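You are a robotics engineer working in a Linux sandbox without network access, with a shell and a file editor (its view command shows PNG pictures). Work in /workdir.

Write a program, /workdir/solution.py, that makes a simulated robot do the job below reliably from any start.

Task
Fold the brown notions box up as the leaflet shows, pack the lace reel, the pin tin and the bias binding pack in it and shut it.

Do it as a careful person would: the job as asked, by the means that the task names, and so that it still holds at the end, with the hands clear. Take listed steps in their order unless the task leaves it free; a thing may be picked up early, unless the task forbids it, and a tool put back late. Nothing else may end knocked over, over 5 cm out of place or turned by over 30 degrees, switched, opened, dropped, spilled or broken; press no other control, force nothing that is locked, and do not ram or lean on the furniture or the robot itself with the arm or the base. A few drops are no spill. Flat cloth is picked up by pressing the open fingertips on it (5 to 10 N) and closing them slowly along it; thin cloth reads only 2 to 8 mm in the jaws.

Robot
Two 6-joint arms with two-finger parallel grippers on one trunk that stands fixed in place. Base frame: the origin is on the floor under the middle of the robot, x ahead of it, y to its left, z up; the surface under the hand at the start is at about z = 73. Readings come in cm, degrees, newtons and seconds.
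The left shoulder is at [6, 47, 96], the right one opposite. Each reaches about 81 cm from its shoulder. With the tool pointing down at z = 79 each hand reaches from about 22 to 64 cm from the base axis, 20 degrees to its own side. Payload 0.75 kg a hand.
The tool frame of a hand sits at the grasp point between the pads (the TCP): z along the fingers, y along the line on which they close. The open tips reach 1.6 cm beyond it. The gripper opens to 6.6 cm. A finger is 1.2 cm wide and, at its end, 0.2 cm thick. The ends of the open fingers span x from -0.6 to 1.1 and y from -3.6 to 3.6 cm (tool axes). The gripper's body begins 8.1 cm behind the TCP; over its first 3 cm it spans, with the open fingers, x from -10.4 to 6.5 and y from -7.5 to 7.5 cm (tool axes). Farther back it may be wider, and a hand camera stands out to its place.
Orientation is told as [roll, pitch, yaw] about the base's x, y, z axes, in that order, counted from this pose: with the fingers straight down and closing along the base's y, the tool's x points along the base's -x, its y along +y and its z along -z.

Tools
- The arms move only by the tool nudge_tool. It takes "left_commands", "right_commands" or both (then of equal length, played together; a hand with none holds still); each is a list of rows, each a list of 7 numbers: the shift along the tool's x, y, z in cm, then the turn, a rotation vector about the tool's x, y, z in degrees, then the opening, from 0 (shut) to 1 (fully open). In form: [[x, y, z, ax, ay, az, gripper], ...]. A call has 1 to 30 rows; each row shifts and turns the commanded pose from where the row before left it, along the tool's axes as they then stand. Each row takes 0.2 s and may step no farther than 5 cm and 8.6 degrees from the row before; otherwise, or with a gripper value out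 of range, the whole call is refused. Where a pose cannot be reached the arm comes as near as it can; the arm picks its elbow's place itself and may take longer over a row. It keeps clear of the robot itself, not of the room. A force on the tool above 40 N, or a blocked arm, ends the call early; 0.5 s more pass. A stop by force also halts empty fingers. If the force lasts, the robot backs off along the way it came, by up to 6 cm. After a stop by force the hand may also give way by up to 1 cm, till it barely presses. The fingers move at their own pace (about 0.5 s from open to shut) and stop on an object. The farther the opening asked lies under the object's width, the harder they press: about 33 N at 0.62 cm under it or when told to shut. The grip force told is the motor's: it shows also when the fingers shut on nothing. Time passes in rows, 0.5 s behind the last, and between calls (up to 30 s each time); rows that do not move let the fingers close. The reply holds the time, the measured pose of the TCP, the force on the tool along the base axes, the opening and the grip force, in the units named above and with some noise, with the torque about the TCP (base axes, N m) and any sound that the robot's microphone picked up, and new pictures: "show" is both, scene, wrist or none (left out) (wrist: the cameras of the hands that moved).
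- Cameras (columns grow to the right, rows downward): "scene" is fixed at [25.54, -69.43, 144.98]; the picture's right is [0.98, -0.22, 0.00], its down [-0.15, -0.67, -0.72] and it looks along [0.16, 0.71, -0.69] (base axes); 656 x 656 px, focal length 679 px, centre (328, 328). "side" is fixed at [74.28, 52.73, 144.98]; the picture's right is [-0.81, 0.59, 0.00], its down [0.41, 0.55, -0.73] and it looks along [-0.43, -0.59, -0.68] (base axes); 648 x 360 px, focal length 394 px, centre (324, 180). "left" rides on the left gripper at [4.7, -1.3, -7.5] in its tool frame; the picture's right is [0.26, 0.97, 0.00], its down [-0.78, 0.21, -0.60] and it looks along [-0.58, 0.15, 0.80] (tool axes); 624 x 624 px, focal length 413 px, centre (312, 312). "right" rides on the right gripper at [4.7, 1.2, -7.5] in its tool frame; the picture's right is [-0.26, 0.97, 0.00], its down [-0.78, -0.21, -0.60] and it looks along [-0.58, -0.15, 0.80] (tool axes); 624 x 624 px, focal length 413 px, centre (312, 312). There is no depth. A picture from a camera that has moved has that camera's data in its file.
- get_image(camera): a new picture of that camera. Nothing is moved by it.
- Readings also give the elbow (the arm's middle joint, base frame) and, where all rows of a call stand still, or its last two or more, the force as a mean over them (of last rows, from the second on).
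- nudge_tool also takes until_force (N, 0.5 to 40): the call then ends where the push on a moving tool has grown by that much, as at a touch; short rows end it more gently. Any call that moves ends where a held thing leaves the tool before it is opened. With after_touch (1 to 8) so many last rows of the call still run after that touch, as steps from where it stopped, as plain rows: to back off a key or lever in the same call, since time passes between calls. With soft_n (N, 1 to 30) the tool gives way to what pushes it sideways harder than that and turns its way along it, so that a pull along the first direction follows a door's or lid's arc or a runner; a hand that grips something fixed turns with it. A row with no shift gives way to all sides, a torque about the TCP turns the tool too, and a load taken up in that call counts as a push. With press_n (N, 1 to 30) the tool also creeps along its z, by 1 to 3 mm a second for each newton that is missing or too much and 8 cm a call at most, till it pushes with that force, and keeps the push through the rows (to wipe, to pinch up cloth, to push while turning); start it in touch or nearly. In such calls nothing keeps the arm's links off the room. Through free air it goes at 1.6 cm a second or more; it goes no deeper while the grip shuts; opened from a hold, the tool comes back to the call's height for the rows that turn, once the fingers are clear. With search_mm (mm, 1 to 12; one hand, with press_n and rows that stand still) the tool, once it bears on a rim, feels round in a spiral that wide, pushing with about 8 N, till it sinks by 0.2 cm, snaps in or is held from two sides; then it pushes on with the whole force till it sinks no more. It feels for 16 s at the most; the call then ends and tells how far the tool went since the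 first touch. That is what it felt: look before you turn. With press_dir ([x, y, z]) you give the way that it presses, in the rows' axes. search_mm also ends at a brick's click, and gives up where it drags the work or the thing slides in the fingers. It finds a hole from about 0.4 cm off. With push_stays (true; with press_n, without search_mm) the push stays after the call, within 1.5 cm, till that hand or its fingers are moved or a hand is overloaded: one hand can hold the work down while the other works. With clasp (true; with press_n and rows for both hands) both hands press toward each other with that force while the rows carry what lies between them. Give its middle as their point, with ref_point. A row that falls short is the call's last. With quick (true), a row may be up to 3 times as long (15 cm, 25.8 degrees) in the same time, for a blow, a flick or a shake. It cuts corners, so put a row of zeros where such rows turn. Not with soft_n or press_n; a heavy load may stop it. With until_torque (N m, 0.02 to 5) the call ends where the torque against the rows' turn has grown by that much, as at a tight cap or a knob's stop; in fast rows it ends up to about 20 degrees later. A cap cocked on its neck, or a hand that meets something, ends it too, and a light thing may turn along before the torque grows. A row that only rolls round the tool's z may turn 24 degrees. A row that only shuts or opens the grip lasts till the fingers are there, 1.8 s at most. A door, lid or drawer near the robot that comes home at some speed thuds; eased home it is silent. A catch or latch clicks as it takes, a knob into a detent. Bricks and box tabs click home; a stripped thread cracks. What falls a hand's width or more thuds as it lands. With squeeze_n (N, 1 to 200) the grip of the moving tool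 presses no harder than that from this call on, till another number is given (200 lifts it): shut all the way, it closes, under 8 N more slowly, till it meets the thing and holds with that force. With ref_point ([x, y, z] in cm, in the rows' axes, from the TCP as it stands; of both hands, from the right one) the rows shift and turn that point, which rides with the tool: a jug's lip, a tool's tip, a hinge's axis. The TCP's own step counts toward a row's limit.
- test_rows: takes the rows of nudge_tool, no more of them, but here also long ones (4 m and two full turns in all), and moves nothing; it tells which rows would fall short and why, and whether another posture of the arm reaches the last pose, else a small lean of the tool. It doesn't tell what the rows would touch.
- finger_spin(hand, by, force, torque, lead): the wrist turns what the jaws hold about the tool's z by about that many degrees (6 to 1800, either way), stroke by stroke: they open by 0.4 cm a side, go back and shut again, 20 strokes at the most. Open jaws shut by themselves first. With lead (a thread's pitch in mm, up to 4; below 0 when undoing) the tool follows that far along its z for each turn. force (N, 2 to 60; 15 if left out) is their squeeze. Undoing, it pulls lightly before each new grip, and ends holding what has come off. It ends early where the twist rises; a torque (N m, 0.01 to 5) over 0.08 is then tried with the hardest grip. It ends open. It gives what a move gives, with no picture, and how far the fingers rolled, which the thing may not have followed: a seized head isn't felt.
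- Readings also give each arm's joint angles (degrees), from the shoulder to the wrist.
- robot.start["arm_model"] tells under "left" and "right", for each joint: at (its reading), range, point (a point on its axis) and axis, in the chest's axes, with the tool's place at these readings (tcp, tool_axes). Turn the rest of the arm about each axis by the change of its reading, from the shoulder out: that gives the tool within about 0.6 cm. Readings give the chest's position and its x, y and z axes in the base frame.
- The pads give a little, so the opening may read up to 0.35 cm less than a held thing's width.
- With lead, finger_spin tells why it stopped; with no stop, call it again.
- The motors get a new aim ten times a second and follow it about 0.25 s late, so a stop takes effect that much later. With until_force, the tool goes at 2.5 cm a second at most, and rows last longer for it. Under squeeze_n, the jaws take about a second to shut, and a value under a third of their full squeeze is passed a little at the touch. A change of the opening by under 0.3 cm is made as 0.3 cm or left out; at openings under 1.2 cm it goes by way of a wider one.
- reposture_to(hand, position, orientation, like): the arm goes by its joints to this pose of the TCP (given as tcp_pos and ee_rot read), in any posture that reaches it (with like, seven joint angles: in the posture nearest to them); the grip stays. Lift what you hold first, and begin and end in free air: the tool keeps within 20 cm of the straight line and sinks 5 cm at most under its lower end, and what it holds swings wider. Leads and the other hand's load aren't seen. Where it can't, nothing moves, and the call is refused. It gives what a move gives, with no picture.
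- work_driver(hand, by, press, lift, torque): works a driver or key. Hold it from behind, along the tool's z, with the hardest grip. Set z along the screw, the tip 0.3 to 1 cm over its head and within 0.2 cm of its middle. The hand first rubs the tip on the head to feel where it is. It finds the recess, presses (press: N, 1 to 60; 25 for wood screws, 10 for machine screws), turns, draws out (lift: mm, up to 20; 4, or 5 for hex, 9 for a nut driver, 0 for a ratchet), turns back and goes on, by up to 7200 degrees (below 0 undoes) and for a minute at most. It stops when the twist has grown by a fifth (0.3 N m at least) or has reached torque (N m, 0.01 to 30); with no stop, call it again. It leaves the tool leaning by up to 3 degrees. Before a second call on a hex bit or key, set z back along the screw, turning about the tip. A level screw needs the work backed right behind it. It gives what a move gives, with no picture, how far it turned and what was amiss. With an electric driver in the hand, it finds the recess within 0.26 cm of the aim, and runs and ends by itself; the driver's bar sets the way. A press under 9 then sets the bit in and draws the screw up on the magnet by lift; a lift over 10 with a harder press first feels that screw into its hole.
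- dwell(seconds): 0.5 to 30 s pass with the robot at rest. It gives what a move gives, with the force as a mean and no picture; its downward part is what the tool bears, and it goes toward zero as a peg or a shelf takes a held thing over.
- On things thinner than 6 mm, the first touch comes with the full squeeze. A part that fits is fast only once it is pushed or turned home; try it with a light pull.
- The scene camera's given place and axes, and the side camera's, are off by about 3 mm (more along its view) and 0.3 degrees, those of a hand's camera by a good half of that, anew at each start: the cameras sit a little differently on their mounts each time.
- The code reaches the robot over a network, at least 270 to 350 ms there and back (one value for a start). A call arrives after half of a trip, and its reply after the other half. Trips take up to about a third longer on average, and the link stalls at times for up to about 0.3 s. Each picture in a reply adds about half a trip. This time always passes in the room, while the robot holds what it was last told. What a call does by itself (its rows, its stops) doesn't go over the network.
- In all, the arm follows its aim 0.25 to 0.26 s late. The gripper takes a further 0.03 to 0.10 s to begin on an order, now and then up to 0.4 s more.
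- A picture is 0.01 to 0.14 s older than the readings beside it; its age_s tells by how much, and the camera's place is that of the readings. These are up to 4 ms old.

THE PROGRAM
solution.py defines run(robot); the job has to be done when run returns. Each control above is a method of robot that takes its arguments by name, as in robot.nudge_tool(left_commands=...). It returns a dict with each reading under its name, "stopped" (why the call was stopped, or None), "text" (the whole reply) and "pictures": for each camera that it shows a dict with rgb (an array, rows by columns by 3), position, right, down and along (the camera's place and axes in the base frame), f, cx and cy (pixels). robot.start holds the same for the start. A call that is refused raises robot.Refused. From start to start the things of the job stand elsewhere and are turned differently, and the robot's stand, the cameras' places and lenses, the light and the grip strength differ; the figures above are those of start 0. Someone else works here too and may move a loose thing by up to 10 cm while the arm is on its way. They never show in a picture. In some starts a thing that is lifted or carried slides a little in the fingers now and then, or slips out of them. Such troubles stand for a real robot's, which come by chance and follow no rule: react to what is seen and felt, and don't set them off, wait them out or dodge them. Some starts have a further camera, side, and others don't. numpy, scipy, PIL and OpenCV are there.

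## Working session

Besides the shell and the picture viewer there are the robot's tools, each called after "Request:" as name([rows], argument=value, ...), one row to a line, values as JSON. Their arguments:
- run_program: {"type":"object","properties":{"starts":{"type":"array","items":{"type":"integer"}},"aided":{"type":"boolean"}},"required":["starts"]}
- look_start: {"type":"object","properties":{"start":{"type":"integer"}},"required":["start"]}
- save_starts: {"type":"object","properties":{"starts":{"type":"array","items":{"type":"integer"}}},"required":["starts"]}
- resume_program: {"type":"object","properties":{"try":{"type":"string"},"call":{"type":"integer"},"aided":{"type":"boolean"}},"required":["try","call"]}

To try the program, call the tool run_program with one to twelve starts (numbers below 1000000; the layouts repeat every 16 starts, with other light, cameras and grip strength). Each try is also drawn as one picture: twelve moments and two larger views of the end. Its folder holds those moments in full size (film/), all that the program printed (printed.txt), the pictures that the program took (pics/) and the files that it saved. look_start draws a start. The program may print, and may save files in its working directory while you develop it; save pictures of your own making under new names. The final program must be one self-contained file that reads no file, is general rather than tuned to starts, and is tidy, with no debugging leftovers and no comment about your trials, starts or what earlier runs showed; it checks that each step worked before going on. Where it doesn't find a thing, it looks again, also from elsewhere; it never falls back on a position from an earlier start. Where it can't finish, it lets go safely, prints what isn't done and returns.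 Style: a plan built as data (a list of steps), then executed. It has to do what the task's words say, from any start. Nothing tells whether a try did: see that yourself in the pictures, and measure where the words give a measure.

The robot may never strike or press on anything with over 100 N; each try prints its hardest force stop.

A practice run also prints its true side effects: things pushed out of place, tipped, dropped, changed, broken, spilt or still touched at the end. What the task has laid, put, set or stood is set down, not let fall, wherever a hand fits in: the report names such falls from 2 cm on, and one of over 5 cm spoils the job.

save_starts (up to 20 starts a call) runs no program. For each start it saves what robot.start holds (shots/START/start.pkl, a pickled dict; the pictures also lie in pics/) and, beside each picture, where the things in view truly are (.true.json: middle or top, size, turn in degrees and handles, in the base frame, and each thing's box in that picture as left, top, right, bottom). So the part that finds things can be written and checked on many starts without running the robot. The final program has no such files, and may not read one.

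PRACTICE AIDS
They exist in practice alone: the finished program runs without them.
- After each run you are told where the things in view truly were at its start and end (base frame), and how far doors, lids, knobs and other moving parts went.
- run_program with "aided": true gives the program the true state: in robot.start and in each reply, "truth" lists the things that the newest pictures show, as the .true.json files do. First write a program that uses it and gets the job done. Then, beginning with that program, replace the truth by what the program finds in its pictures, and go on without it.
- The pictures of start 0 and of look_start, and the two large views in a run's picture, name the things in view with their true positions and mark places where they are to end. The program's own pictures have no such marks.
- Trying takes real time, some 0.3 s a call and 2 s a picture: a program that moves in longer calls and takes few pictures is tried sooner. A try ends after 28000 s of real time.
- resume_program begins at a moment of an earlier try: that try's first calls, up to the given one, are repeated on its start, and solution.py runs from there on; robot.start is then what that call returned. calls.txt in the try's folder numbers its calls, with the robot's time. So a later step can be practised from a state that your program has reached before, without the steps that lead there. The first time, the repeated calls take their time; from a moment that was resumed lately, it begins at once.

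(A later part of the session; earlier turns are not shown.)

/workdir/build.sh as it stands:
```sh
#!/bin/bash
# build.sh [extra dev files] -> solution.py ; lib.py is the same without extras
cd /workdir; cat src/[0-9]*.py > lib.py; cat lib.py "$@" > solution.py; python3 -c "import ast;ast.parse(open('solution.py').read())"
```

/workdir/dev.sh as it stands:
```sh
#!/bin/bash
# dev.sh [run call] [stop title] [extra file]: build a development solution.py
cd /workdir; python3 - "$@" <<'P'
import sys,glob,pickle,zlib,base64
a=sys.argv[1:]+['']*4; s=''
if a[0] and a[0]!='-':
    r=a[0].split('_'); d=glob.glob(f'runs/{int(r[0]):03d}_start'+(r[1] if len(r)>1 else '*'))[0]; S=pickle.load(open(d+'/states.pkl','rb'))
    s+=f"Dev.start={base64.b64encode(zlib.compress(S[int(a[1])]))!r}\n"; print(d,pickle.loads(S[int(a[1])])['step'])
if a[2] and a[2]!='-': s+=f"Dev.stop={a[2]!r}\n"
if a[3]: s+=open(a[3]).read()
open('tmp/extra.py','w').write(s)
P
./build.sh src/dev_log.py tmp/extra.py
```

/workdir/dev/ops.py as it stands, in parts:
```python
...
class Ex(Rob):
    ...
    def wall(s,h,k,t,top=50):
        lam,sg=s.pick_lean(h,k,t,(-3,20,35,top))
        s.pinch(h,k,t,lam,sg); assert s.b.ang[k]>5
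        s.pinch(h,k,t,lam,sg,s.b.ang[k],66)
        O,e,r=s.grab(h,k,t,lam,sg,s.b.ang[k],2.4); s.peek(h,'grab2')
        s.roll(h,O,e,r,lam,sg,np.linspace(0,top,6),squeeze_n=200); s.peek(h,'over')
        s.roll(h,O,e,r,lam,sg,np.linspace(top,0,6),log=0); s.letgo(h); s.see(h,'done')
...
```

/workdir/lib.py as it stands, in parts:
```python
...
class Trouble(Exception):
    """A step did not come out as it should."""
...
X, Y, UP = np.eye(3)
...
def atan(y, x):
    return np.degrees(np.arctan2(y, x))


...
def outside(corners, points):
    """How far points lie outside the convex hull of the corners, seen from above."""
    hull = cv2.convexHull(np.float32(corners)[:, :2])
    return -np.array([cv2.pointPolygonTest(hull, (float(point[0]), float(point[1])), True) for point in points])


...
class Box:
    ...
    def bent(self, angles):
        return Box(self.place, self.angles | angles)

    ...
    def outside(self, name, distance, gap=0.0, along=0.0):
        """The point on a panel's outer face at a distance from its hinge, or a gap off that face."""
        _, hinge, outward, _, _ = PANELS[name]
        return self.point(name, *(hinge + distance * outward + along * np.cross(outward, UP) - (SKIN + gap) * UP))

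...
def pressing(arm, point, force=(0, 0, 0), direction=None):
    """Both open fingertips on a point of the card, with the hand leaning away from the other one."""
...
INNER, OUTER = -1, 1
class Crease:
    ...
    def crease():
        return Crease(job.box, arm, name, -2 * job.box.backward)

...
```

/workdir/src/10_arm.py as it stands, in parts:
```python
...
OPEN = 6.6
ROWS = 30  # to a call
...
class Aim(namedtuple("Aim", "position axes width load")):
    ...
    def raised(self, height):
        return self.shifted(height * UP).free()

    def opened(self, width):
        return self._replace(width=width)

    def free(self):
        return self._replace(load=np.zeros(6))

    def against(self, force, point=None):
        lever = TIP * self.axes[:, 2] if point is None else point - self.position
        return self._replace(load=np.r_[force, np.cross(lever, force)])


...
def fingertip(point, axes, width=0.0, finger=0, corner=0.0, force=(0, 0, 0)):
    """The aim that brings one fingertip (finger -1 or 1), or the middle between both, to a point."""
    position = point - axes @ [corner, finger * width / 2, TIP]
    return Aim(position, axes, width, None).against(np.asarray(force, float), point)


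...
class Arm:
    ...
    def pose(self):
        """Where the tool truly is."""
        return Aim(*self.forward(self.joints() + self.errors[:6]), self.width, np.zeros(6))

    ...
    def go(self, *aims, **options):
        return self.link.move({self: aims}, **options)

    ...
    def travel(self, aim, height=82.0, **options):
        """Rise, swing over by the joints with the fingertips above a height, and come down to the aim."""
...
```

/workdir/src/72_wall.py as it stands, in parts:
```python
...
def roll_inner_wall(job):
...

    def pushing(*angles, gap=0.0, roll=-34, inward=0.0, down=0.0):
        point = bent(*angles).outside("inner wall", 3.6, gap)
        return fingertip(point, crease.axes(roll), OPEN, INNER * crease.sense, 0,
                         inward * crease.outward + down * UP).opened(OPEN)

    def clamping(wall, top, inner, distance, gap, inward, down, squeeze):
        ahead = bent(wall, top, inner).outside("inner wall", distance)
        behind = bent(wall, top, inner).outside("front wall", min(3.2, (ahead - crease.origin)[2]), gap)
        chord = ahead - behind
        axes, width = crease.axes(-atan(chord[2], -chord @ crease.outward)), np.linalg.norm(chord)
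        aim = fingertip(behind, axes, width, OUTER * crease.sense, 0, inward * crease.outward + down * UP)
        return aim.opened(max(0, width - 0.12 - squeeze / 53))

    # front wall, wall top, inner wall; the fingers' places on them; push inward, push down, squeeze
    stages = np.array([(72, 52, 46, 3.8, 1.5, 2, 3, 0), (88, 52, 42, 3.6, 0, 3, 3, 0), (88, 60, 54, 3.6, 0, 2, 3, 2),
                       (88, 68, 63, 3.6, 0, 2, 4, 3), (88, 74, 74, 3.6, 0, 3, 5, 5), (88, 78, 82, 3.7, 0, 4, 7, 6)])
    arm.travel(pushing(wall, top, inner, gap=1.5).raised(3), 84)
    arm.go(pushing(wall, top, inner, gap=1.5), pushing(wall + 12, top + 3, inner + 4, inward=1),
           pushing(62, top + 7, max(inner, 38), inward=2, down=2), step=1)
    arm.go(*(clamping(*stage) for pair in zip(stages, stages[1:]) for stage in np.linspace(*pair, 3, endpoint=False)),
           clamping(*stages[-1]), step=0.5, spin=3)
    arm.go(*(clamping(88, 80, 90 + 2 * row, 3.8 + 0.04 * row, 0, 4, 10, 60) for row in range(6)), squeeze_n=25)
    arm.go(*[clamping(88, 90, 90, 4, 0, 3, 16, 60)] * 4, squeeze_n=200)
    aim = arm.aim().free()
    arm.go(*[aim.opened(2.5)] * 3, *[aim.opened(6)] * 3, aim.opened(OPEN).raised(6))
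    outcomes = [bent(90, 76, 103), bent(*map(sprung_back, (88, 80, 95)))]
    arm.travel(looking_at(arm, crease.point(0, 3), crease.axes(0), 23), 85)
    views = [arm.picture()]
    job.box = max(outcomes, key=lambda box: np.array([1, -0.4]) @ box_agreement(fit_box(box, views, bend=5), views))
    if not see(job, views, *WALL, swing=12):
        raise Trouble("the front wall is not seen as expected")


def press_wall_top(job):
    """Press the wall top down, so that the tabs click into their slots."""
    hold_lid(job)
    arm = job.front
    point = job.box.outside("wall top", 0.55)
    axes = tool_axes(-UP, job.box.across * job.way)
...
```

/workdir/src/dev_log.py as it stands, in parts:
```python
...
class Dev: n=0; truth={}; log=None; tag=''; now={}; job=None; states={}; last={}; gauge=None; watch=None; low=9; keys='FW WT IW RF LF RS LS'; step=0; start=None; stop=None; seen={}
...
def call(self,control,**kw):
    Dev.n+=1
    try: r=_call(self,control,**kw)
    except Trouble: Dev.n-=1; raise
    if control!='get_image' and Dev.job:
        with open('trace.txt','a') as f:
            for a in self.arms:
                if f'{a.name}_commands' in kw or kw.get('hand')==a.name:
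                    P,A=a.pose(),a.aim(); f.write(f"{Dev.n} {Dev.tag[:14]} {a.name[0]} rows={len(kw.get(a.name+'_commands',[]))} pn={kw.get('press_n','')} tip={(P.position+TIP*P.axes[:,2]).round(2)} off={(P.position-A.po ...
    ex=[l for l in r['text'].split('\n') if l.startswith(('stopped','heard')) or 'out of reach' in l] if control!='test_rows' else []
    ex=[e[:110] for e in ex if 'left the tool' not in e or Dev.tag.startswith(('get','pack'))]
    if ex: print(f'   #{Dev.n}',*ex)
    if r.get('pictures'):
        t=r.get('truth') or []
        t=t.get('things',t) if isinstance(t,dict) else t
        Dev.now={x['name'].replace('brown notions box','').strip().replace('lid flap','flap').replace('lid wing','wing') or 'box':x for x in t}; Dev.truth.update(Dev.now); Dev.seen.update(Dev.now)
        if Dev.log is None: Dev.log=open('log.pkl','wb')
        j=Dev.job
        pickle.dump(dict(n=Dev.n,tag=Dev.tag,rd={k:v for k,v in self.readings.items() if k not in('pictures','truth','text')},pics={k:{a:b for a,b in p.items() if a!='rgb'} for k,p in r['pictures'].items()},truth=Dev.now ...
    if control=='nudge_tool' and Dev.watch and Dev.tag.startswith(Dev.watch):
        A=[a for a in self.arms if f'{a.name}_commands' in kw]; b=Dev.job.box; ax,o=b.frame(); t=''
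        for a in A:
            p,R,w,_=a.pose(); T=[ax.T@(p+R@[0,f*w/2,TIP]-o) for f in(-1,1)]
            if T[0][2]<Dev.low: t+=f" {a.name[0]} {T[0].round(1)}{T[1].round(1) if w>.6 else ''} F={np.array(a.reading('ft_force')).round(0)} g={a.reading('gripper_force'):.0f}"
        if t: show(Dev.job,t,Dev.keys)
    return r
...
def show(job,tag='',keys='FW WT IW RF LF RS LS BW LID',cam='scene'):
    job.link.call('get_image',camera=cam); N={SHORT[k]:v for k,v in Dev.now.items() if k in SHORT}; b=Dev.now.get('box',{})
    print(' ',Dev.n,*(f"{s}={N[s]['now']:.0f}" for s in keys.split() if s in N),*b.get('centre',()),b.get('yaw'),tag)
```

```bash
cd /workdir; head -48 runs/090_start5/printed.txt | cut -c1-190
```

```text
295:crease the wall top #307 t=637 [ 37.8 -14.1  -2.3] [ 0.2  0.1 -0.3] FW=34/33 WT=43/45 IW=24/25
  310 FW=33 WT=45 IW=25 RF=79 LF=80 LS=78 37.6 -14.2 73.2 -2.0  r [  0.  -17.3   8.9][  0.  -11.9  12.5] F=[2. 1. 5.] g=0
  312 FW=33 WT=45 IW=25 RF=79 LF=80 LS=78 37.6 -14.2 73.2 -2.0  r [ -0.1 -17.4   6.5][ -0.  -11.9  10.2] F=[2. 0. 4.] g=0
  314 FW=39 WT=45 IW=30 RF=79 LF=80 RS=79 LS=78 37.6 -14.2 73.2 -2.0  r [ -0.2 -14.8   3.5][-0.2 -9.4  7.2] F=[-7. -3.  3.] g=0
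  316 FW=58 IW=38 RF=80 LF=80 RS=78 LS=78 37.6 -14.2 73.2 -2.0  r [ -0.4 -11.2   2.9][-0.3 -5.8  6.5] F=[-7. -5.  4.] g=0
  318 FW=76 IW=41 RF=107 LF=107 RS=81 LS=81 37.6 -14.2 73.2 -2.0  r [-0.3 -8.5  2.8][-0.3 -3.7  5.6] F=[-0. -2. -3.] g=0
  320 FW=90 WT=57 IW=42 RF=124 LF=124 RS=88 LS=88 37.6 -14.2 73.1 -2.0  r [-0.2 -7.   3.1][-0.2 -2.8  4.7] F=[-6. -6.  7.] g=3
  322 FW=92 WT=54 IW=47 RF=126 LF=126 RS=90 LS=91 37.6 -14.2 73.1 -2.0  r [-0.2 -6.8  4. ][-0.2 -2.7  4.5] F=[-15. -14.  24.] g=11
   #323 stopped in row 5 (right hand): the force on the tool passed its limit at 49 N (the readings are from after the
  324 FW=89 WT=56 IW=50 RF=92 LF=123 RS=86 LS=92 37.6 -14.2 73.1 -2.0  r [-0.1 -7.1  4.2][-0.1 -2.6  4.3] F=[-2. -4.  0.] g=8
307:roll the inner wall over #324 t=660 [ 37.8 -14.1  -2.3] [ 0.2  0.1 -0.3] LS=81/92! RS=79/86! LF=81/123! RF=79/92! FW=34/89! WT=43/56! IW=24/50!
roll the inner wall over: stopped in row 5 (right hand): the force on the tool passed its limit at 49 N (the readings are from after the stop); the commanded pose is now the measured one
  326 FW=89 WT=56 IW=50 RF=92 LF=123 RS=86 LS=92 37.6 -14.2 73.2 -2.0  l [-1.9 23.9  0.4][ 2.6 28.7  0.3] F=[ 1. -0. 14.] g=0
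  328 FW=67 IW=33 RF=84 LF=84 RS=81 LS=80 37.6 -14.1 75.3 -2.0  r [ 0.1 -7.8  7.7][ 0.1 -1.8  7.9] F=[-0. -0. -7.] g=0
  333 FW=51 WT=45 IW=33 RF=80 LF=80 LS=80 37.6 -14.2 73.2 -2.0  r [  0.  -17.4   9. ][ -0.  -11.9  12.6] F=[ 9.  2. -4.] g=0
  335 FW=51 WT=45 IW=33 RF=80 LF=80 LS=80 37.6 -14.2 73.2 -2.0  r [ -0.  -17.4   6.6][ -0.1 -12.   10.2] F=[2. 0. 4.] g=0
  337 FW=51 WT=45 IW=33 RF=80 LF=80 RS=81 LS=80 37.6 -14.2 73.2 -2.0  r [ -0.2 -14.7   3.5][-0.2 -9.3  7.2] F=[-6. -3.  4.] g=0
  339 FW=63 IW=36 RF=83 LF=82 RS=79 LS=79 37.6 -14.2 73.2 -2.0  r [ -0.3 -11.3   2.9][-0.3 -5.9  6.6] F=[-7. -4.  5.] g=0
  341 FW=81 IW=40 RF=103 LF=105 RS=81 LS=80 37.6 -14.2 73.2 -2.0  r [-0.3 -8.5  2.8][-0.3 -3.7  5.6] F=[-1. -1. -4.] g=0
  343 FW=91 WT=55 IW=42 RF=115 LF=118 RS=86 LS=87 37.6 -14.2 73.1 -2.0  r [-0.2 -6.9  3.2][-0.2 -2.7  4.8] F=[-5. -5.  5.] g=3
  345 FW=91 IW=54 RF=114 LF=117 RS=88 LS=88 37.7 -14.2 73.1 -2.0  r [-0.2 -6.8  4.1][-0.2 -2.8  4.6] F=[-14. -13.  25.] g=6
   #346 stopped in row 5 (right hand): the force on the tool passed its limit at 40 N (the readings are from after the
  347 FW=90 WT=58 IW=49 RF=95 LF=95 RS=85 LS=85 37.7 -14.2 73.1 -2.0  r [-0.1 -7.   4.2][-0.1 -2.9  4.3] F=[-2. -3.  0.] g=0
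330:roll the inner wall over #347 t=690 [ 37.8 -14.1  -2.3] [ 0.1  0.1 -0.3] LS=81/85! RS=79/85! LF=81/95! RF=79/95! FW=34/90! WT=43/58! IW=24/49!
roll the inner wall over: stopped in row 5 (right hand): the force on the tool passed its limit at 40 N (the readings are from after the stop); the commanded pose is now the measured one
  349 FW=90 WT=58 IW=49 RF=95 LF=95 RS=85 LS=85 37.7 -14.2 73.2 -2.0  l [-1.9 23.9  0.4][ 2.6 28.7  0.3] F=[ 2. -1. 16.] g=0
  351 FW=68 IW=34 RF=85 LF=85 RS=81 LS=80 37.7 -14.1 75.2 -2.0  r [ 0.1 -7.6  7.7][ 0.1 -2.   7.8] F=[ 0. -1. -7.] g=0
  356 FW=52 WT=45 IW=34 RF=81 LF=80 LS=80 37.7 -14.2 73.2 -2.0  r [  0.1 -17.5   9. ][  0.  -12.   12.7] F=[10.  2. -5.] g=0
  358 FW=52 WT=45 IW=34 RF=81 LF=80 LS=80 37.7 -14.2 73.2 -2.0  r [ -0.1 -17.5   6.5][ -0.1 -12.   10.2] F=[2. 0. 4.] g=0
  360 FW=52 WT=45 IW=34 RF=81 LF=80 RS=81 LS=80 37.7 -14.2 73.2 -2.0  r [ -0.2 -14.8   3.6][-0.2 -9.3  7.2] F=[-6. -3.  4.] g=0
  362 FW=64 IW=37 RF=83 LF=83 RS=80 LS=79 37.7 -14.2 73.2 -2.0  r [ -0.3 -11.3   2.9][-0.3 -5.8  6.6] F=[-5. -4.  4.] g=0
  364 FW=82 IW=40 RF=104 LF=106 RS=81 LS=81 37.7 -14.2 73.2 -2.0  r [-0.3 -8.6  2.7][-0.3 -3.8  5.6] F=[-1. -2. -4.] g=0
  366 FW=91 WT=54 IW=43 RF=114 LF=117 RS=86 LS=86 37.7 -14.2 73.1 -2.0  r [-0.2 -6.9  3.2][-0.2 -2.7  4.8] F=[-7. -6.  7.] g=3
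  368 FW=91 IW=54 RF=113 LF=116 RS=87 LS=88 37.7 -14.2 73.1 -2.0  r [-0.1 -6.9  4.1][-0.2 -2.9  4.6] F=[-16. -15.  26.] g=6
   #369 stopped in row 5 (right hand): the force on the tool passed its limit at 40 N (the readings are from after the
  370 FW=89 WT=61 IW=52 RF=93 LF=92 RS=85 LS=86 37.8 -14.2 73.2 -1.0  r [-0.2 -7.1  3.9][-0.2 -3.1  3.9] F=[ 2.  1. -2.] g=2
353:roll the inner wall over #370 t=720 [ 37.8 -14.1  -2.3] [-0.   0.1 -1.3] LS=81/86! RS=79/85! LF=81/92! RF=79/93! FW=34/89! WT=43/61! IW=24/52!
roll the inner wall over: stopped in row 5 (right hand): the force on the tool passed its limit at 40 N (the readings are from after the stop); the commanded pose is now the measured one
  372 FW=89 WT=61 IW=52 RF=93 LF=92 RS=85 LS=86 37.8 -14.2 73.2 -1.0  l [-1.9 23.9  0.4][ 2.6 28.8  0.3] F=[-0.  1. 14.] g=0
  374 FW=70 IW=35 RF=85 LF=85 RS=81 LS=80 37.8 -14.1 75.3 -1.0  r [ 0.1 -7.5  7.7][-0.  -2.1  7.9] F=[-1. -0. -7.] g=0
  379 FW=52 WT=45 IW=35 RF=81 LF=80 LS=80 37.8 -14.2 73.2 -1.0  r [  0.1 -17.4   9. ][  0.1 -11.9  12.6] F=[ 9.  2. -5.] g=0
  381 FW=52 WT=45 IW=35 RF=81 LF=80 LS=80 37.8 -14.2 73.2 -1.0  r [  0.  -17.4   6.6][ -0.  -11.9  10.3] F=[1. 0. 4.] g=0
  383 FW=52 WT=45 IW=35 RF=81 LF=80 RS=81 LS=80 37.8 -14.2 73.2 -1.0  r [ -0.2 -14.8   3.5][-0.2 -9.3  7.2] F=[-6. -3.  4.] g=0
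  385 FW=65 IW=37 RF=83 LF=83 RS=80 LS=78 37.8 -14.2 73.2 -1.0  r [ -0.3 -11.3   2.9][-0.3 -5.8  6.6] F=[-7. -4.  4.] g=0
  387 FW=82 IW=41 RF=102 LF=104 RS=81 LS=80 37.8 -14.2 73.2 -1.0  r [-0.3 -8.5  2.8][-0.3 -3.7  5.6] F=[-1. -2. -4.] g=0
  389 FW=91 WT=53 IW=44 RF=114 LF=117 RS=86 LS=86 37.8 -14.2 73.1 -1.0  r [-0.2 -6.9  3.2][-0.2 -2.7  4.8] F=[-5. -6.  7.] g=3
  391 FW=91 IW=57 RF=112 LF=116 RS=87 LS=88 37.8 -14.2 73.1 -1.0  r [-0.1 -6.9  4.1][-0.2 -2.8  4.5] F=[-12. -12.  24.] g=5
  393 FW=88 WT=83 IW=68 RF=89 LF=89 RS=88 LS=88 37.8 -14.2 73.2 -1.0  r [-0.  -7.1  2.1][-0.  -4.3  2. ] F=[-2. -2. -0.] g=1
```

```bash
cd /workdir
python3 - <<'E'
p='src/72_wall.py'; s=open(p).read()
a=s.index('    def pushing(*angles'); b=s.index('    aim = arm.aim().free()\n    arm.go(*[aim.opened(2.5)]')
s=s[:a]+'''    def pushing(*angles, gap=0.0, roll=-34, inward=0.0):
        point = bent(*angles).outside("inner wall", 3.5, gap)
        return fingertip(point, crease.axes(roll), OPEN, INNER * crease.sense, 0, inward * crease.outward).opened(OPEN)

    def clamping(wall, top, inner, distance, height, gap, inward, down, squeeze):
        ahead = bent(wall, top, inner).outside("inner wall", distance)
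        behind = bent(wall, top, inner).outside("front wall", min(height, (ahead - crease.origin)[2]), gap)
        chord = ahead - behind
        axes, width = crease.axes(-atan(chord[2], -chord @ crease.outward)), np.linalg.norm(chord)
        aim = fingertip(behind, axes, width, OUTER * crease.sense, 0, inward * crease.outward + down * UP)
        return aim.opened(max(0, width - 0.12 - squeeze / 53))

    # front wall, wall top, inner wall; the fingers' places on the walls; push inward, push down, squeeze
    stages = np.array([(60, top + 4, inner + 9, 3.5, 3.6, 1.6, 2, 0, 0), (62, top + 4, inner + 9, 3.5, 3.7, 0, 3, 0, 0),
                       (72, top + 3, inner + 5, 3.5, 3.7, 0, 4, 1, 0), (80, top + 2, inner + 3, 3.5, 3.6, 0, 4, 2, 0),
                       (82, 57, 44, 3.6, 3.3, 0, 3, 3, 0), (87, 62, 55, 3.6, 3.2, 0, 2, 3, 2),
                       (88, 70, 63, 3.6, 3.2, 0, 2, 4, 3), (88, 78, 71, 3.6, 3.2, 0, 3, 5, 5),
                       (88, 80, 80, 3.8, 3.2, 0, 4, 5, 6)])
    arm.travel(pushing(wall, top, inner, gap=1.5).raised(3), 84)
    arm.go(pushing(wall, top, inner, gap=1.5), pushing(max(wall, 48), top + 2, inner + 4, roll=-42, inward=1), step=1)
    arm.go(*(clamping(*stage) for pair in zip(stages, stages[1:]) for stage in np.linspace(*pair, 3, endpoint=False)),
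           clamping(*stages[-1]), step=0.6, spin=4)
    arm.go(*(clamping(88, 80, 90 + 2 * row, 3.9 + 0.03 * row, 3.2, 0, 4, 6, 60) for row in range(6)), squeeze_n=25)
    arm.go(*[clamping(88, 90, 90, 4, 3.2, 0, 3, 12, 60)] * 4, squeeze_n=200)
'''+s[b:]
open(p,'w').write(s)
E
cat > tmp/x.py <<'E'
Dev.watch='roll'; ROWS=4; Dev.low=7
PLAN=[s._replace(tries=1) if s.title.startswith('roll') else s for s in PLAN]
E
./dev.sh 90_5 307 - tmp/x.py
```

```text
runs/090_start5 roll the inner wall over
```

Request:
resume_program(try="090_start5", call=307, aided=true)

```text
start 5: the program ran to its end; ended at 710 s after 59 calls; force stops 0; side effects: none; picture: runs/091_start5/film.png
truly, at the start (base frame, cm): brown notions box middle [43.2, -3.2, 73.1], turned -21.0 degrees; lace reel middle [71.1, 22.8, 73.9], turned 151.0 degrees; brown notions box inside top [43.3, -3.0, 73.3], turned -21.0 degrees; pin tin middle [35.5, -29.9, 73.9], turned 60.0 degrees; bias binding pack middle [41.3, 30.1, 73.8], turned -95.0 degrees; brown notions box inner wall middle [37.9, -17.0, 73.1], turned to 0.0 degrees (shut 90.0, open 0.0); brown notions box left front ear middle [29.5, -8.1, 73.1], turned to -0.0 degrees (shut 90.0, open 0.0); brown notions box wall top middle [38.9, -14.5, 73.1], turned to -0.0 degrees (shut 90.0, open 0.0); brown notions box front wall middle [39.9, -11.9, 73.1], turned to -0.0 degrees (shut 90.0, open 0.0); brown notions box left side middle [32.9, 0.8, 73.1], turned to 0.0 degrees (shut 90.0, open 0.0); brown notions box left back ear middle [36.2, 9.4, 73.1], turned to 0.0 degrees (shut 90.0, open 0.0); brown notions box left lid wing middle [40.5, 17.6, 73.1], turned to 0.0 degrees (shut 90.0, open 0.0); brown notions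 box right front ear middle [50.1, -16.0, 73.1], turned to -0.0 degrees (shut 90.0, open 0.0); brown notions box right side middle [53.6, -7.2, 73.1], turned to 0.0 degrees (shut 90.0, open 0.0); brown notions box lid middle [49.7, 13.7, 73.1], turned to -0.0 degrees (shut 90.0, open 0.0); brown notions box back wall middle [46.6, 5.5, 73.1], turned to -0.0 degrees (shut 90.0, open 0.0)
truly, at the end (base frame, cm): brown notions box middle [37.8, -14.2, 73.2], turned -1.0 degrees; lace reel middle [59.9, 29.1, 73.9], turned 153.0 degrees; brown notions box inside top [37.8, -14.0, 73.3], turned -1.0 degrees; pin tin middle [35.9, -36.1, 73.9], turned 80.0 degrees; bias binding pack middle [38.5, 35.0, 73.8], turned -18.0 degrees; brown notions box inner wall middle [37.6, -21.9, 78.9], turned to 47.5 degrees (shut 90.0, open 0.0); brown notions box wall top middle [37.5, -24.0, 77.3], turned to 48.3 degrees (shut 90.0, open 0.0); brown notions box left front ear middle [31.4, -21.1, 76.0], turned to 79.9 degrees (shut 90.0, open 0.0); brown notions box front wall middle [37.6, -22.6, 75.0], turned to 51.7 degrees (shut 90.0, open 0.0); brown notions box right front ear middle [43.8, -21.4, 76.0], turned to 80.4 degrees (shut 90.0, open 0.0); brown notions box left side middle [28.7, -13.9, 75.5], turned to 80.2 degrees (shut 90.0, open 0.0); brown notions box lid flap middle [38.5, 12.3, 73.2], turned to 1.2 degrees (shut 90.0, open 0.0); folded red blouse middle [46.8, 51.5, 75.7], turned -89.0 degrees; brown notions box right side middle [46.8, -14.4, 75.5], turned to 81.1 degrees (shut 90.0, open 0.0); brown notions box left back ear middle [31.5, -7.2, 76.0], turned to 84.1 degrees (shut 90.0, open 0.0); folded red blouse middle [47.5, 50.7, 73.9], turned -91.0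 degrees
truly, parts that move: brown notions box inner wall turns from 90 (shut) to 0 (open) degrees: 0 at the start, 0 to 83.1 on the way, 47.5 at the end; brown notions box left front ear turns from 90 (shut) to 0 (open) degrees: -0 at the start, -0 to 109.9 on the way, 79.9 at the end; brown notions box wall top turns from 90 (shut) to 0 (open) degrees: -0 at the start, -0 to 87.5 on the way, 48.3 at the end; brown notions box front wall turns from 90 (shut) to 0 (open) degrees: -0 at the start, -0 to 92.2 on the way, 51.7 at the end; brown notions box left side turns from 90 (shut) to 0 (open) degrees: 0 at the start, 0 to 89 on the way, 80.2 at the end; brown notions box left back ear turns from 90 (shut) to 0 (open) degrees: 0 at the start, 0 to 84.1 on the way, 84.1 at the end; brown notions box left lid wing turns from 90 (shut) to 0 (open) degrees: 0 at the start, 0 to 0.2 on the way, 0.2 at the end; brown notions box right front ear turns from 90 (shut) to 0 (open) degrees: -0 at the start, -0 to 109.7 on the way, 80.4 at the end
0 RS=79 LS=78 37.6 -14.2 73.2 -2.0  r [ -0.2 -13.3   2.8][-0.2 -8.4  7.2] F=[-6. -1.  4.] g=0
  318 FW=56 WT=53 IW=36 RF=80 LF=80 RS=78 LS=78 37.6 -14.2 73.2 -2.0  r [ -0.3 -10.    2.2][-0.3 -6.4  7. ] F=[-6. -2.  5.] g=0
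  320 FW=65 IW=35 RF=82 LF=82 RS=77 LS=77 37.6 -14.2 73.2 -2.0  r [-0.2 -8.4  3.1][-0.2 -5.8  6.9] F=[-1. -3. -7.] g=1
  322 FW=75 IW=34 RF=86 LF=86 RS=76 LS=76 37.6 -14.2 73.2 -2.0  r [-0.2 -7.8  3.4][-0.2 -4.7  6.8] F=[-1. -4. -6.] g=1
  324 FW=86 IW=36 RF=101 LF=101 RS=78 LS=78 37.6 -14.2 73.2 -2.0  r [-0.2 -7.2  3.5][-0.2 -3.5  6.2] F=[-2. -2. -2.] g=0
  326 FW=92 WT=49 IW=43 RF=110 LF=110 RS=83 LS=83 37.6 -14.2 73.1 -2.0  r [-0.2 -6.9  3.4][-0.2 -2.9  5.1] F=[-7. -6. 10.] g=1
  328 FW=92 IW=52 RF=109 LF=109 RS=85 LS=85 37.6 -14.2 73.1 -2.0  r [-0.1 -6.9  3.9][-0.2 -3.   4.8] F=[-14. -14.  25.] g=0
  330 FW=91 IW=63 RF=107 LF=107 RS=87 LS=87 37.6 -14.2 73.1 -2.0  r [-0.1 -6.9  4.2][-0.2 -3.2  4.4] F=[-15. -15.  28.] g=4
  332 FW=90 WT=82 IW=65 RF=92 LF=92 RS=88 LS=88 37.6 -14.2 73.2 -2.0  r [-0.1 -7.   2.1][-0.1 -4.2  2.1] F=[-1. -2. -1.] g=2
  334 FW=90 WT=82 IW=64 RF=92 LF=92 RS=88 LS=88 37.6 -14.2 73.2 -2.0  l [-1.9 23.9  0.4][ 2.6 28.8  0.3] F=[-3.  3. 16.] g=0
  336 FW=91 WT=88 IW=69 RF=92 LF=92 RS=89 LS=89 37.7 -14.2 73.1 -2.0  r [ 0.1 -6.9  1.9][ 0.1 -4.8  1.9] F=[-1. -4. 10.] g=5
  338 FW=90 WT=82 IW=80 RF=91 LF=90 RS=89 LS=89 37.8 -14.2 73.1 -2.0  r [ 0.2 -6.9  1.9][ 0.2 -5.1  1.9] F=[-4. -4. 22.] g=24
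  340 FW=90 WT=81 IW=82 RF=91 LF=90 RS=89 LS=89 37.8 -14.2 73.1 -1.0  r [ 0.2 -6.9  1.9][ 0.2 -5.1  1.9] F=[-1. -5. 24.] g=23
  342 FW=90 WT=81 IW=83 RF=91 LF=90 RS=89 LS=89 37.8 -14.2 73.1 -1.0  r [ 0.2 -6.9  1.9][ 0.2 -5.2  1.9] F=[-9. -9. 28.] g=21
  344 FW=90 WT=81 IW=83 RF=91 LF=90 RS=89 LS=89 37.8 -14.2 73.1 -1.0  r [ 0.2 -6.9  1.9][ 0.2 -5.2  1.9] F=[-7. -9. 29.] g=22
  346 FW=88 WT=82 IW=80 RF=90 LF=90 RS=88 LS=88 37.8 -14.2 73.2 -1.0  r [-0.3 -7.2  0.7][-0.3 -4.7  0.8] F=[ 4.  7. -4.] g=1
  348 FW=86 WT=72 IW=68 RF=89 LF=89 RS=88 LS=88 37.8 -14.2 73.2 -1.0  r [-0.1 -9.2  0.7][-0.1 -3.2  0.8] F=[ 0.  1. -3.] g=1
307:roll the inner wall over #353 t=691 [ 38.  -12.9  -1.9] [ 0.2  1.3 -0.9] RS=80/88! LF=86/80! FW=43/52! WT=42/48! IW=53/48!
Not done: roll the inner wall over; lock the tabs
  355 FW=52 WT=48 IW=48 RF=80 LF=80 LS=80 37.8 -14.2 73.2 -1.0  l [-1.9 22.8  0.4][ 2.7 27.5  0.4] F=[ 0. -1. -0.] g=0
  357 FW=52 WT=48 IW=48 RF=80 LF=80 LS=80 37.8 -14.2 73.2 -1.0  l [-2.3 23.4  3.8][ 2.3 28.1  3.8] F=[ 6. -6. -7.] g=0
```

```bash
cd /workdir
python3 - <<'E'
p='src/72_wall.py'; s=open(p).read()
a=s.index('    def clamping('); b=s.index('    aim = arm.aim().free()\n    arm.go(*[aim.opened(2.5)]')
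s=s[:a]+'''    def clamping(wall, top, inner, distance, outer_gap, inner_gap, inward, down, squeeze):
        ahead = bent(wall, top, inner).outside("inner wall", distance, inner_gap)
        behind = bent(wall, top, inner).outside("front wall", min(3.5, (ahead - crease.origin)[2]), outer_gap)
        chord = ahead - behind
        axes, width = crease.axes(-atan(chord[2], -chord @ crease.outward)), np.linalg.norm(chord)
        aim = fingertip(behind, axes, width, OUTER * crease.sense, 0, inward * crease.outward + down * UP)
        return aim.opened(max(0, width - 0.12 - squeeze / 53))

    # The three angles; the inner finger's place; the fingers' gaps; push inward, push down, squeeze.
    # The inner finger lets go for a moment, so that the ears spring back against the front wall.
    stages = np.array([(60, top + 4, inner + 9, 3.5, 1.6, 0, 2, 0, 0),
                       (62, top + 4, inner + 9, 3.5, 0, 0, 2.5, 0, 0),
                       (74, top + 2, inner + 4, 3.5, 0, 0, 3.5, 1, 0),
                       (82, top, inner, 3.5, 0, 0.7, 4.5, 0.5, 0),
                       (82, top, inner, 3.5, 0, 0.7, 4.5, 0.5, 0),
                       (82, top + 8, inner + 12, 3.5, 0, 0, 3, 2, 0),
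                       (85, 62, 52, 3.6, 0, 0, 1.5, 3, 1),
                       (88, 72, 60, 3.8, 0, 0, 2, 4, 3),
                       (88, 80, 67, 4.2, 0, 0, 3, 4, 4),
                       (88, 82, 73, 4.35, 0, 0, 4, 3, 5)])
    arm.travel(pushing(wall, top, inner, gap=1.5).raised(3), 84)
    arm.go(pushing(wall, top, inner, gap=1.5), pushing(max(wall, 48), top + 2, inner + 4, roll=-42, inward=1), step=1)
    arm.go(*(clamping(*stage) for pair in zip(stages, stages[1:]) for stage in np.linspace(*pair, 3, endpoint=False)),
           *[clamping(*stages[-1])] * 2, step=0.6, spin=4)
    arm.go(*(clamping(88, 80, min(102, 84 + 3 * row), 3.9, 0, 0, 4, 2, 60) for row in range(10)), squeeze_n=200)
    arm.go(*[clamping(88, 90, 92, 3.9, 0, 0, 3, 10, 60)] * 3)
'''+s[b:]
open(p,'w').write(s)
E
./dev.sh 90_5 307 - tmp/x.py
```

```text
runs/090_start5 roll the inner wall over
```

Request:
resume_program(try="090_start5", call=307, aided=true)

```text
start 5: the program ran to its end; ended at 697 s after 48 calls; force stops 1, the hardest at 43 N; side effects: none; picture: runs/092_start5/film.png
truly, at the start (base frame, cm): brown notions box middle [43.2, -3.2, 73.1], turned -21.0 degrees; lace reel middle [71.1, 22.8, 73.9], turned 151.0 degrees; brown notions box inside top [43.3, -3.0, 73.3], turned -21.0 degrees; pin tin middle [35.5, -29.9, 73.9], turned 60.0 degrees; bias binding pack middle [41.3, 30.1, 73.8], turned -95.0 degrees; brown notions box inner wall middle [37.9, -17.0, 73.1], turned to 0.0 degrees (shut 90.0, open 0.0); brown notions box left front ear middle [29.5, -8.1, 73.1], turned to -0.0 degrees (shut 90.0, open 0.0); brown notions box wall top middle [38.9, -14.5, 73.1], turned to -0.0 degrees (shut 90.0, open 0.0); brown notions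 box front wall middle [39.9, -11.9, 73.1], turned to -0.0 degrees (shut 90.0, open 0.0); brown notions box left side middle [32.9, 0.8, 73.1], turned to 0.0 degrees (shut 90.0, open 0.0); brown notions box left back ear middle [36.2, 9.4, 73.1], turned to 0.0 degrees (shut 90.0, open 0.0); brown notions box left lid wing middle [40.5, 17.6, 73.1], turned to 0.0 degrees (shut 90.0, open 0.0); brown notions box right front ear middle [50.1, -16.0, 73.1], turned to -0.0 degrees (shut 90.0, open 0.0); brown notions box right side middle [53.6, -7.2, 73.1], turned to 0.0 degrees (shut 90.0, open 0.0); brown notions box lid middle [49.7, 13.7, 73.1], turned to -0.0 degrees (shut 90.0, open 0.0); brown notions box back wall middle [46.6, 5.5, 73.1], turned to -0.0 degrees (shut 90.0, open 0.0)
truly, at the end (base frame, cm): brown notions box middle [37.7, -14.2, 73.2], turned -2.0 degrees; lace reel middle [59.9, 29.1, 73.9], turned 153.0 degrees; brown notions box inside top [37.7, -14.0, 73.3], turned -2.0 degrees; pin tin middle [35.9, -36.1, 73.9], turned 80.0 degrees; bias binding pack middle [38.5, 35.0, 73.8], turned -18.0 degrees; brown notions box inner wall middle [37.5, -22.5, 79.4], turned to 33.9 degrees (shut 90.0, open 0.0); brown notions box wall top middle [37.4, -24.1, 77.3], turned to 45.5 degrees (shut 90.0, open 0.0); brown notions box left front ear middle [31.3, -21.1, 76.0], turned to 79.9 degrees (shut 90.0, open 0.0); brown notions box front wall middle [37.5, -22.6, 75.0], turned to 51.6 degrees (shut 90.0, open 0.0); brown notions box right front ear middle [43.7, -21.4, 76.0], turned to 80.4 degrees (shut 90.0, open 0.0); brown notions box left side middle [28.6, -14.0, 75.5], turned to 80.2 degrees (shut 90.0, open 0.0); brown notions box lid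 flap middle [38.5, 12.2, 73.2], turned to 1.2 degrees (shut 90.0, open 0.0); folded red blouse middle [46.8, 51.5, 75.7], turned -89.0 degrees; brown notions box right side middle [46.7, -14.5, 75.5], turned to 81.0 degrees (shut 90.0, open 0.0); brown notions box left back ear middle [31.5, -7.2, 76.0], turned to 84.1 degrees (shut 90.0, open 0.0); folded red blouse middle [47.5, 50.7, 73.9], turned -91.0 degrees
truly, parts that move: brown notions box inner wall turns from 90 (shut) to 0 (open) degrees: 0 at the start, 0 to 58.9 on the way, 33.9 at the end; brown notions box left front ear turns from 90 (shut) to 0 (open) degrees: -0 at the start, -0 to 109.3 on the way, 79.9 at the end; brown notions box wall top turns from 90 (shut) to 0 (open) degrees: -0 at the start, -0 to 57.2 on the way, 45.5 at the end; brown notions box front wall turns from 90 (shut) to 0 (open) degrees: -0 at the start, -0 to 92.9 on the way, 51.6 at the end; brown notions box left side turns from 90 (shut) to 0 (open) degrees: 0 at the start, 0 to 86.4 on the way, 80.2 at the end; brown notions box left back ear turns from 90 (shut) to 0 (open) degrees: 0 at the start, 0 to 84.1 on the way, 84.1 at the end; brown notions box left lid wing turns from 90 (shut) to 0 (open) degrees: 0 at the start, 0 to 0.2 on the way, 0.2 at the end; brown notions box right front ear turns from 90 (shut) to 0 (open) degrees: -0 at the start, -0 to 109.2 on the way, 80.4 at the end
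33 WT=45 IW=25 RF=79 LF=80 LS=78 37.6 -14.2 73.2 -2.0  r [ -0.1 -17.5   6.4][ -0.1 -12.   10.1] F=[2. 0. 3.] g=0
  314 FW=33 WT=45 IW=25 RF=79 LF=80 LS=78 37.6 -14.2 73.2 -2.0  r [ -0.2 -16.3   3.2][ -0.2 -11.    7. ] F=[-1. -1.  3.] g=0
  316 FW=45 WT=47 IW=33 RF=79 LF=80 RS=79 LS=78 37.6 -14.2 73.2 -2.0  r [ -0.2 -13.3   2.8][-0.2 -8.3  7.2] F=[-6. -2.  4.] g=0
  318 FW=55 WT=53 IW=36 RF=80 LF=80 RS=78 LS=78 37.6 -14.2 73.2 -2.0  r [-0.2 -9.9  2.1][-0.3 -6.3  7. ] F=[-5. -2.  5.] g=0
  320 FW=63 WT=50 IW=36 RF=82 LF=82 RS=77 LS=77 37.6 -14.2 73.2 -2.0  r [-0.2 -8.5  3. ][-0.2 -5.9  7. ] F=[-1. -2. -6.] g=1
  322 FW=76 WT=45 IW=33 RF=85 LF=85 RS=76 LS=76 37.6 -14.2 73.3 -2.0  r [-0.2 -7.7  3.3][-0.2 -4.7  7.4] F=[-6. -5.  5.] g=1
  324 FW=77 WT=44 IW=33 RF=86 LF=86 RS=76 LS=76 37.6 -14.2 73.6 -2.0  r [-0.1 -7.4  3.4][-0.1 -4.5  7.6] F=[-2. -5.  3.] g=1
  326 FW=84 WT=44 IW=34 RF=96 LF=96 RS=77 LS=77 37.6 -14.2 73.2 -2.0  r [-0.2 -7.3  3.4][-0.2 -3.8  6.5] F=[-1. -2. -6.] g=0
  328 FW=93 WT=44 IW=38 RF=109 LF=109 RS=80 LS=80 37.6 -14.2 73.2 -2.0  r [-0.2 -7.   3.7][-0.3 -3.   5.7] F=[-2. -1. -0.] g=0
  330 FW=92 WT=45 IW=50 RF=108 LF=108 RS=84 LS=84 37.6 -14.2 73.1 -2.0  r [-0.2 -6.8  3.9][-0.2 -3.   5. ] F=[-11. -10.  16.] g=2
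  332 FW=91 WT=44 IW=57 RF=106 LF=107 RS=85 LS=85 37.6 -14.2 73.1 -2.0  r [-0.1 -6.9  4.5][-0.2 -3.1  4.7] F=[-16. -15.  28.] g=0
   #333 stopped in row 3 (right hand): the force on the tool passed its limit at 43 N (the readings are from after the
  334 FW=91 WT=57 IW=49 RF=93 LF=94 RS=86 LS=85 37.7 -14.2 73.2 -2.0  r [-0.1 -6.9  4.4][-0.2 -3.3  4.5] F=[-2. -2.  1.] g=4
307:roll the inner wall over #334 t=669 [ 37.8 -14.1  -2.3] [ 0.1  0.1 -0.3] LS=81/85! RS=79/86! LF=81/94! RF=79/93! FW=34/91! WT=43/57! IW=24/49!
roll the inner wall over: stopped in row 3 (right hand): the force on the tool passed its limit at 43 N (the readings are from after the stop); the commanded pose is now the measured one
  336 FW=91 WT=57 IW=49 RF=93 LF=94 RS=86 LS=85 37.7 -14.2 73.2 -2.0  l [-1.9 23.9  0.4][ 2.6 28.7  0.3] F=[ 1. -1. 15.] g=0
  338 FW=58 WT=48 IW=34 RF=82 LF=82 RS=81 LS=80 37.7 -14.2 73.2 -2.0  r [ 0.2 -7.5  6.4][ 0.  -2.4  6.5] F=[-1. -0. -6.] g=0
Not done: roll the inner wall over; lock the tabs
  343 FW=52 WT=46 IW=34 RF=80 LF=80 LS=80 37.7 -14.2 73.2 -2.0  l [-1.9 23.9  0.4][ 2.6 28.7  0.4] F=[ 1. -1. -0.] g=0
  345 FW=52 WT=46 IW=34 RF=80 LF=80 RS=81 LS=80 37.7 -14.2 73.2 -2.0  l [-2.5 24.5  3.9][ 2.1 29.2  3.9] F=[ 5. -6. -6.] g=0
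```

```bash
cd /workdir
python3 - <<'E'
p='src/72_wall.py'; s=open(p).read()
a=s.index('    def clamping('); b=s.index('    aim = arm.aim().free()\n    arm.go(*[aim.opened(2.5)]')
s=s[:a]+'''    def clamping(wall, top, inner, distance, gap, inward, down, squeeze):
        ahead = bent(wall, top, inner).outside("inner wall", distance)
        behind = bent(wall, top, inner).outside("front wall", min(3.5, (ahead - crease.origin)[2]), gap)
        chord = ahead - behind
        axes, width = crease.axes(-atan(chord[2], -chord @ crease.outward)), np.linalg.norm(chord)
        aim = fingertip(behind, axes, width, OUTER * crease.sense, 0, inward * crease.outward + down * UP)
        return aim.opened(max(0, width - 0.12 - squeeze / 53))

    def through(*stages):
        """Each stage: three angles, the inner finger's place, the outer one's gap, push inward and down, squeeze."""
        arm.go(*(clamping(*stage) for pair in zip(stages, stages[1:]) for stage in np.linspace(*pair, 3, endpoint=False)),
               clamping(*stages[-1]), step=0.6, spin=4)

    arm.travel(pushing(wall, top, inner, gap=1.5).raised(3), 84)
    arm.go(pushing(wall, top, inner, gap=1.5), pushing(max(wall, 48), top + 2, inner + 4, roll=-42, inward=1), step=1)
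    through((60, top + 4, inner + 10, 3.5, 1.6, 2, 0, 0), (62, top + 4, inner + 10, 3.5, 0, 2.5, 0, 0),
            (76, top + 2, inner + 8, 3.5, 0, 3.5, 1, 0), (88, top + 2, inner + 10, 3.5, 0, 3, 1, 0))
    # The inner wall traps the ears' corners; whenever the hand eases off they spring back toward the wall.
    inner = 46
    for _ in range(9):
        aim = clamping(89, 54, inner, 3.6, 0, 2, 3, 0)
        arm.go(aim, aim, step=0.6, spin=4)
        lag = (arm.pose().position - aim.position)[2]
        if lag < 0.25 and inner > 65:
            break
        arm.go(*[aim.raised(lag + 0.3).against(3 * crease.outward)] * 2, step=0.6)
        inner += 8 - 12 * max(0, lag)
    else:
        raise Trouble("the inner wall does not pass the ears")
    through((88, 70, 60, 3.8, 0, 2, 4, 3), (88, 80, 67, 4.2, 0, 3, 4, 4), (88, 82, 73, 4.35, 0, 4, 3, 5))
    arm.go(*(clamping(88, 80, min(102, 84 + 3 * row), 3.9, 0, 4, 2, 60) for row in range(10)), squeeze_n=200)
    arm.go(*[clamping(88, 90, 92, 3.9, 0, 3, 10, 60)] * 3)
'''+s[b:]
open(p,'w').write(s)
E
cat > tmp/x.py <<'E'
Dev.watch='roll'; ROWS=6; Dev.low=5.5; Dev.keys='FW WT IW RF LF RS'
PLAN=[s._replace(tries=1) if s.title.startswith('roll') else s for s in PLAN]
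E
sed -i "s/\*b.get('centre',()),b.get('yaw'),tag)/*b.get('centre',()),tag)/; s/if T\[0\]\[2\]<Dev.low:/if T[0][2]<Dev.low and a not in Dev.job.holding:/" src/dev_log.py
./dev.sh 90_5 307 - tmp/x.py
```

```text
runs/090_start5 roll the inner wall over
```

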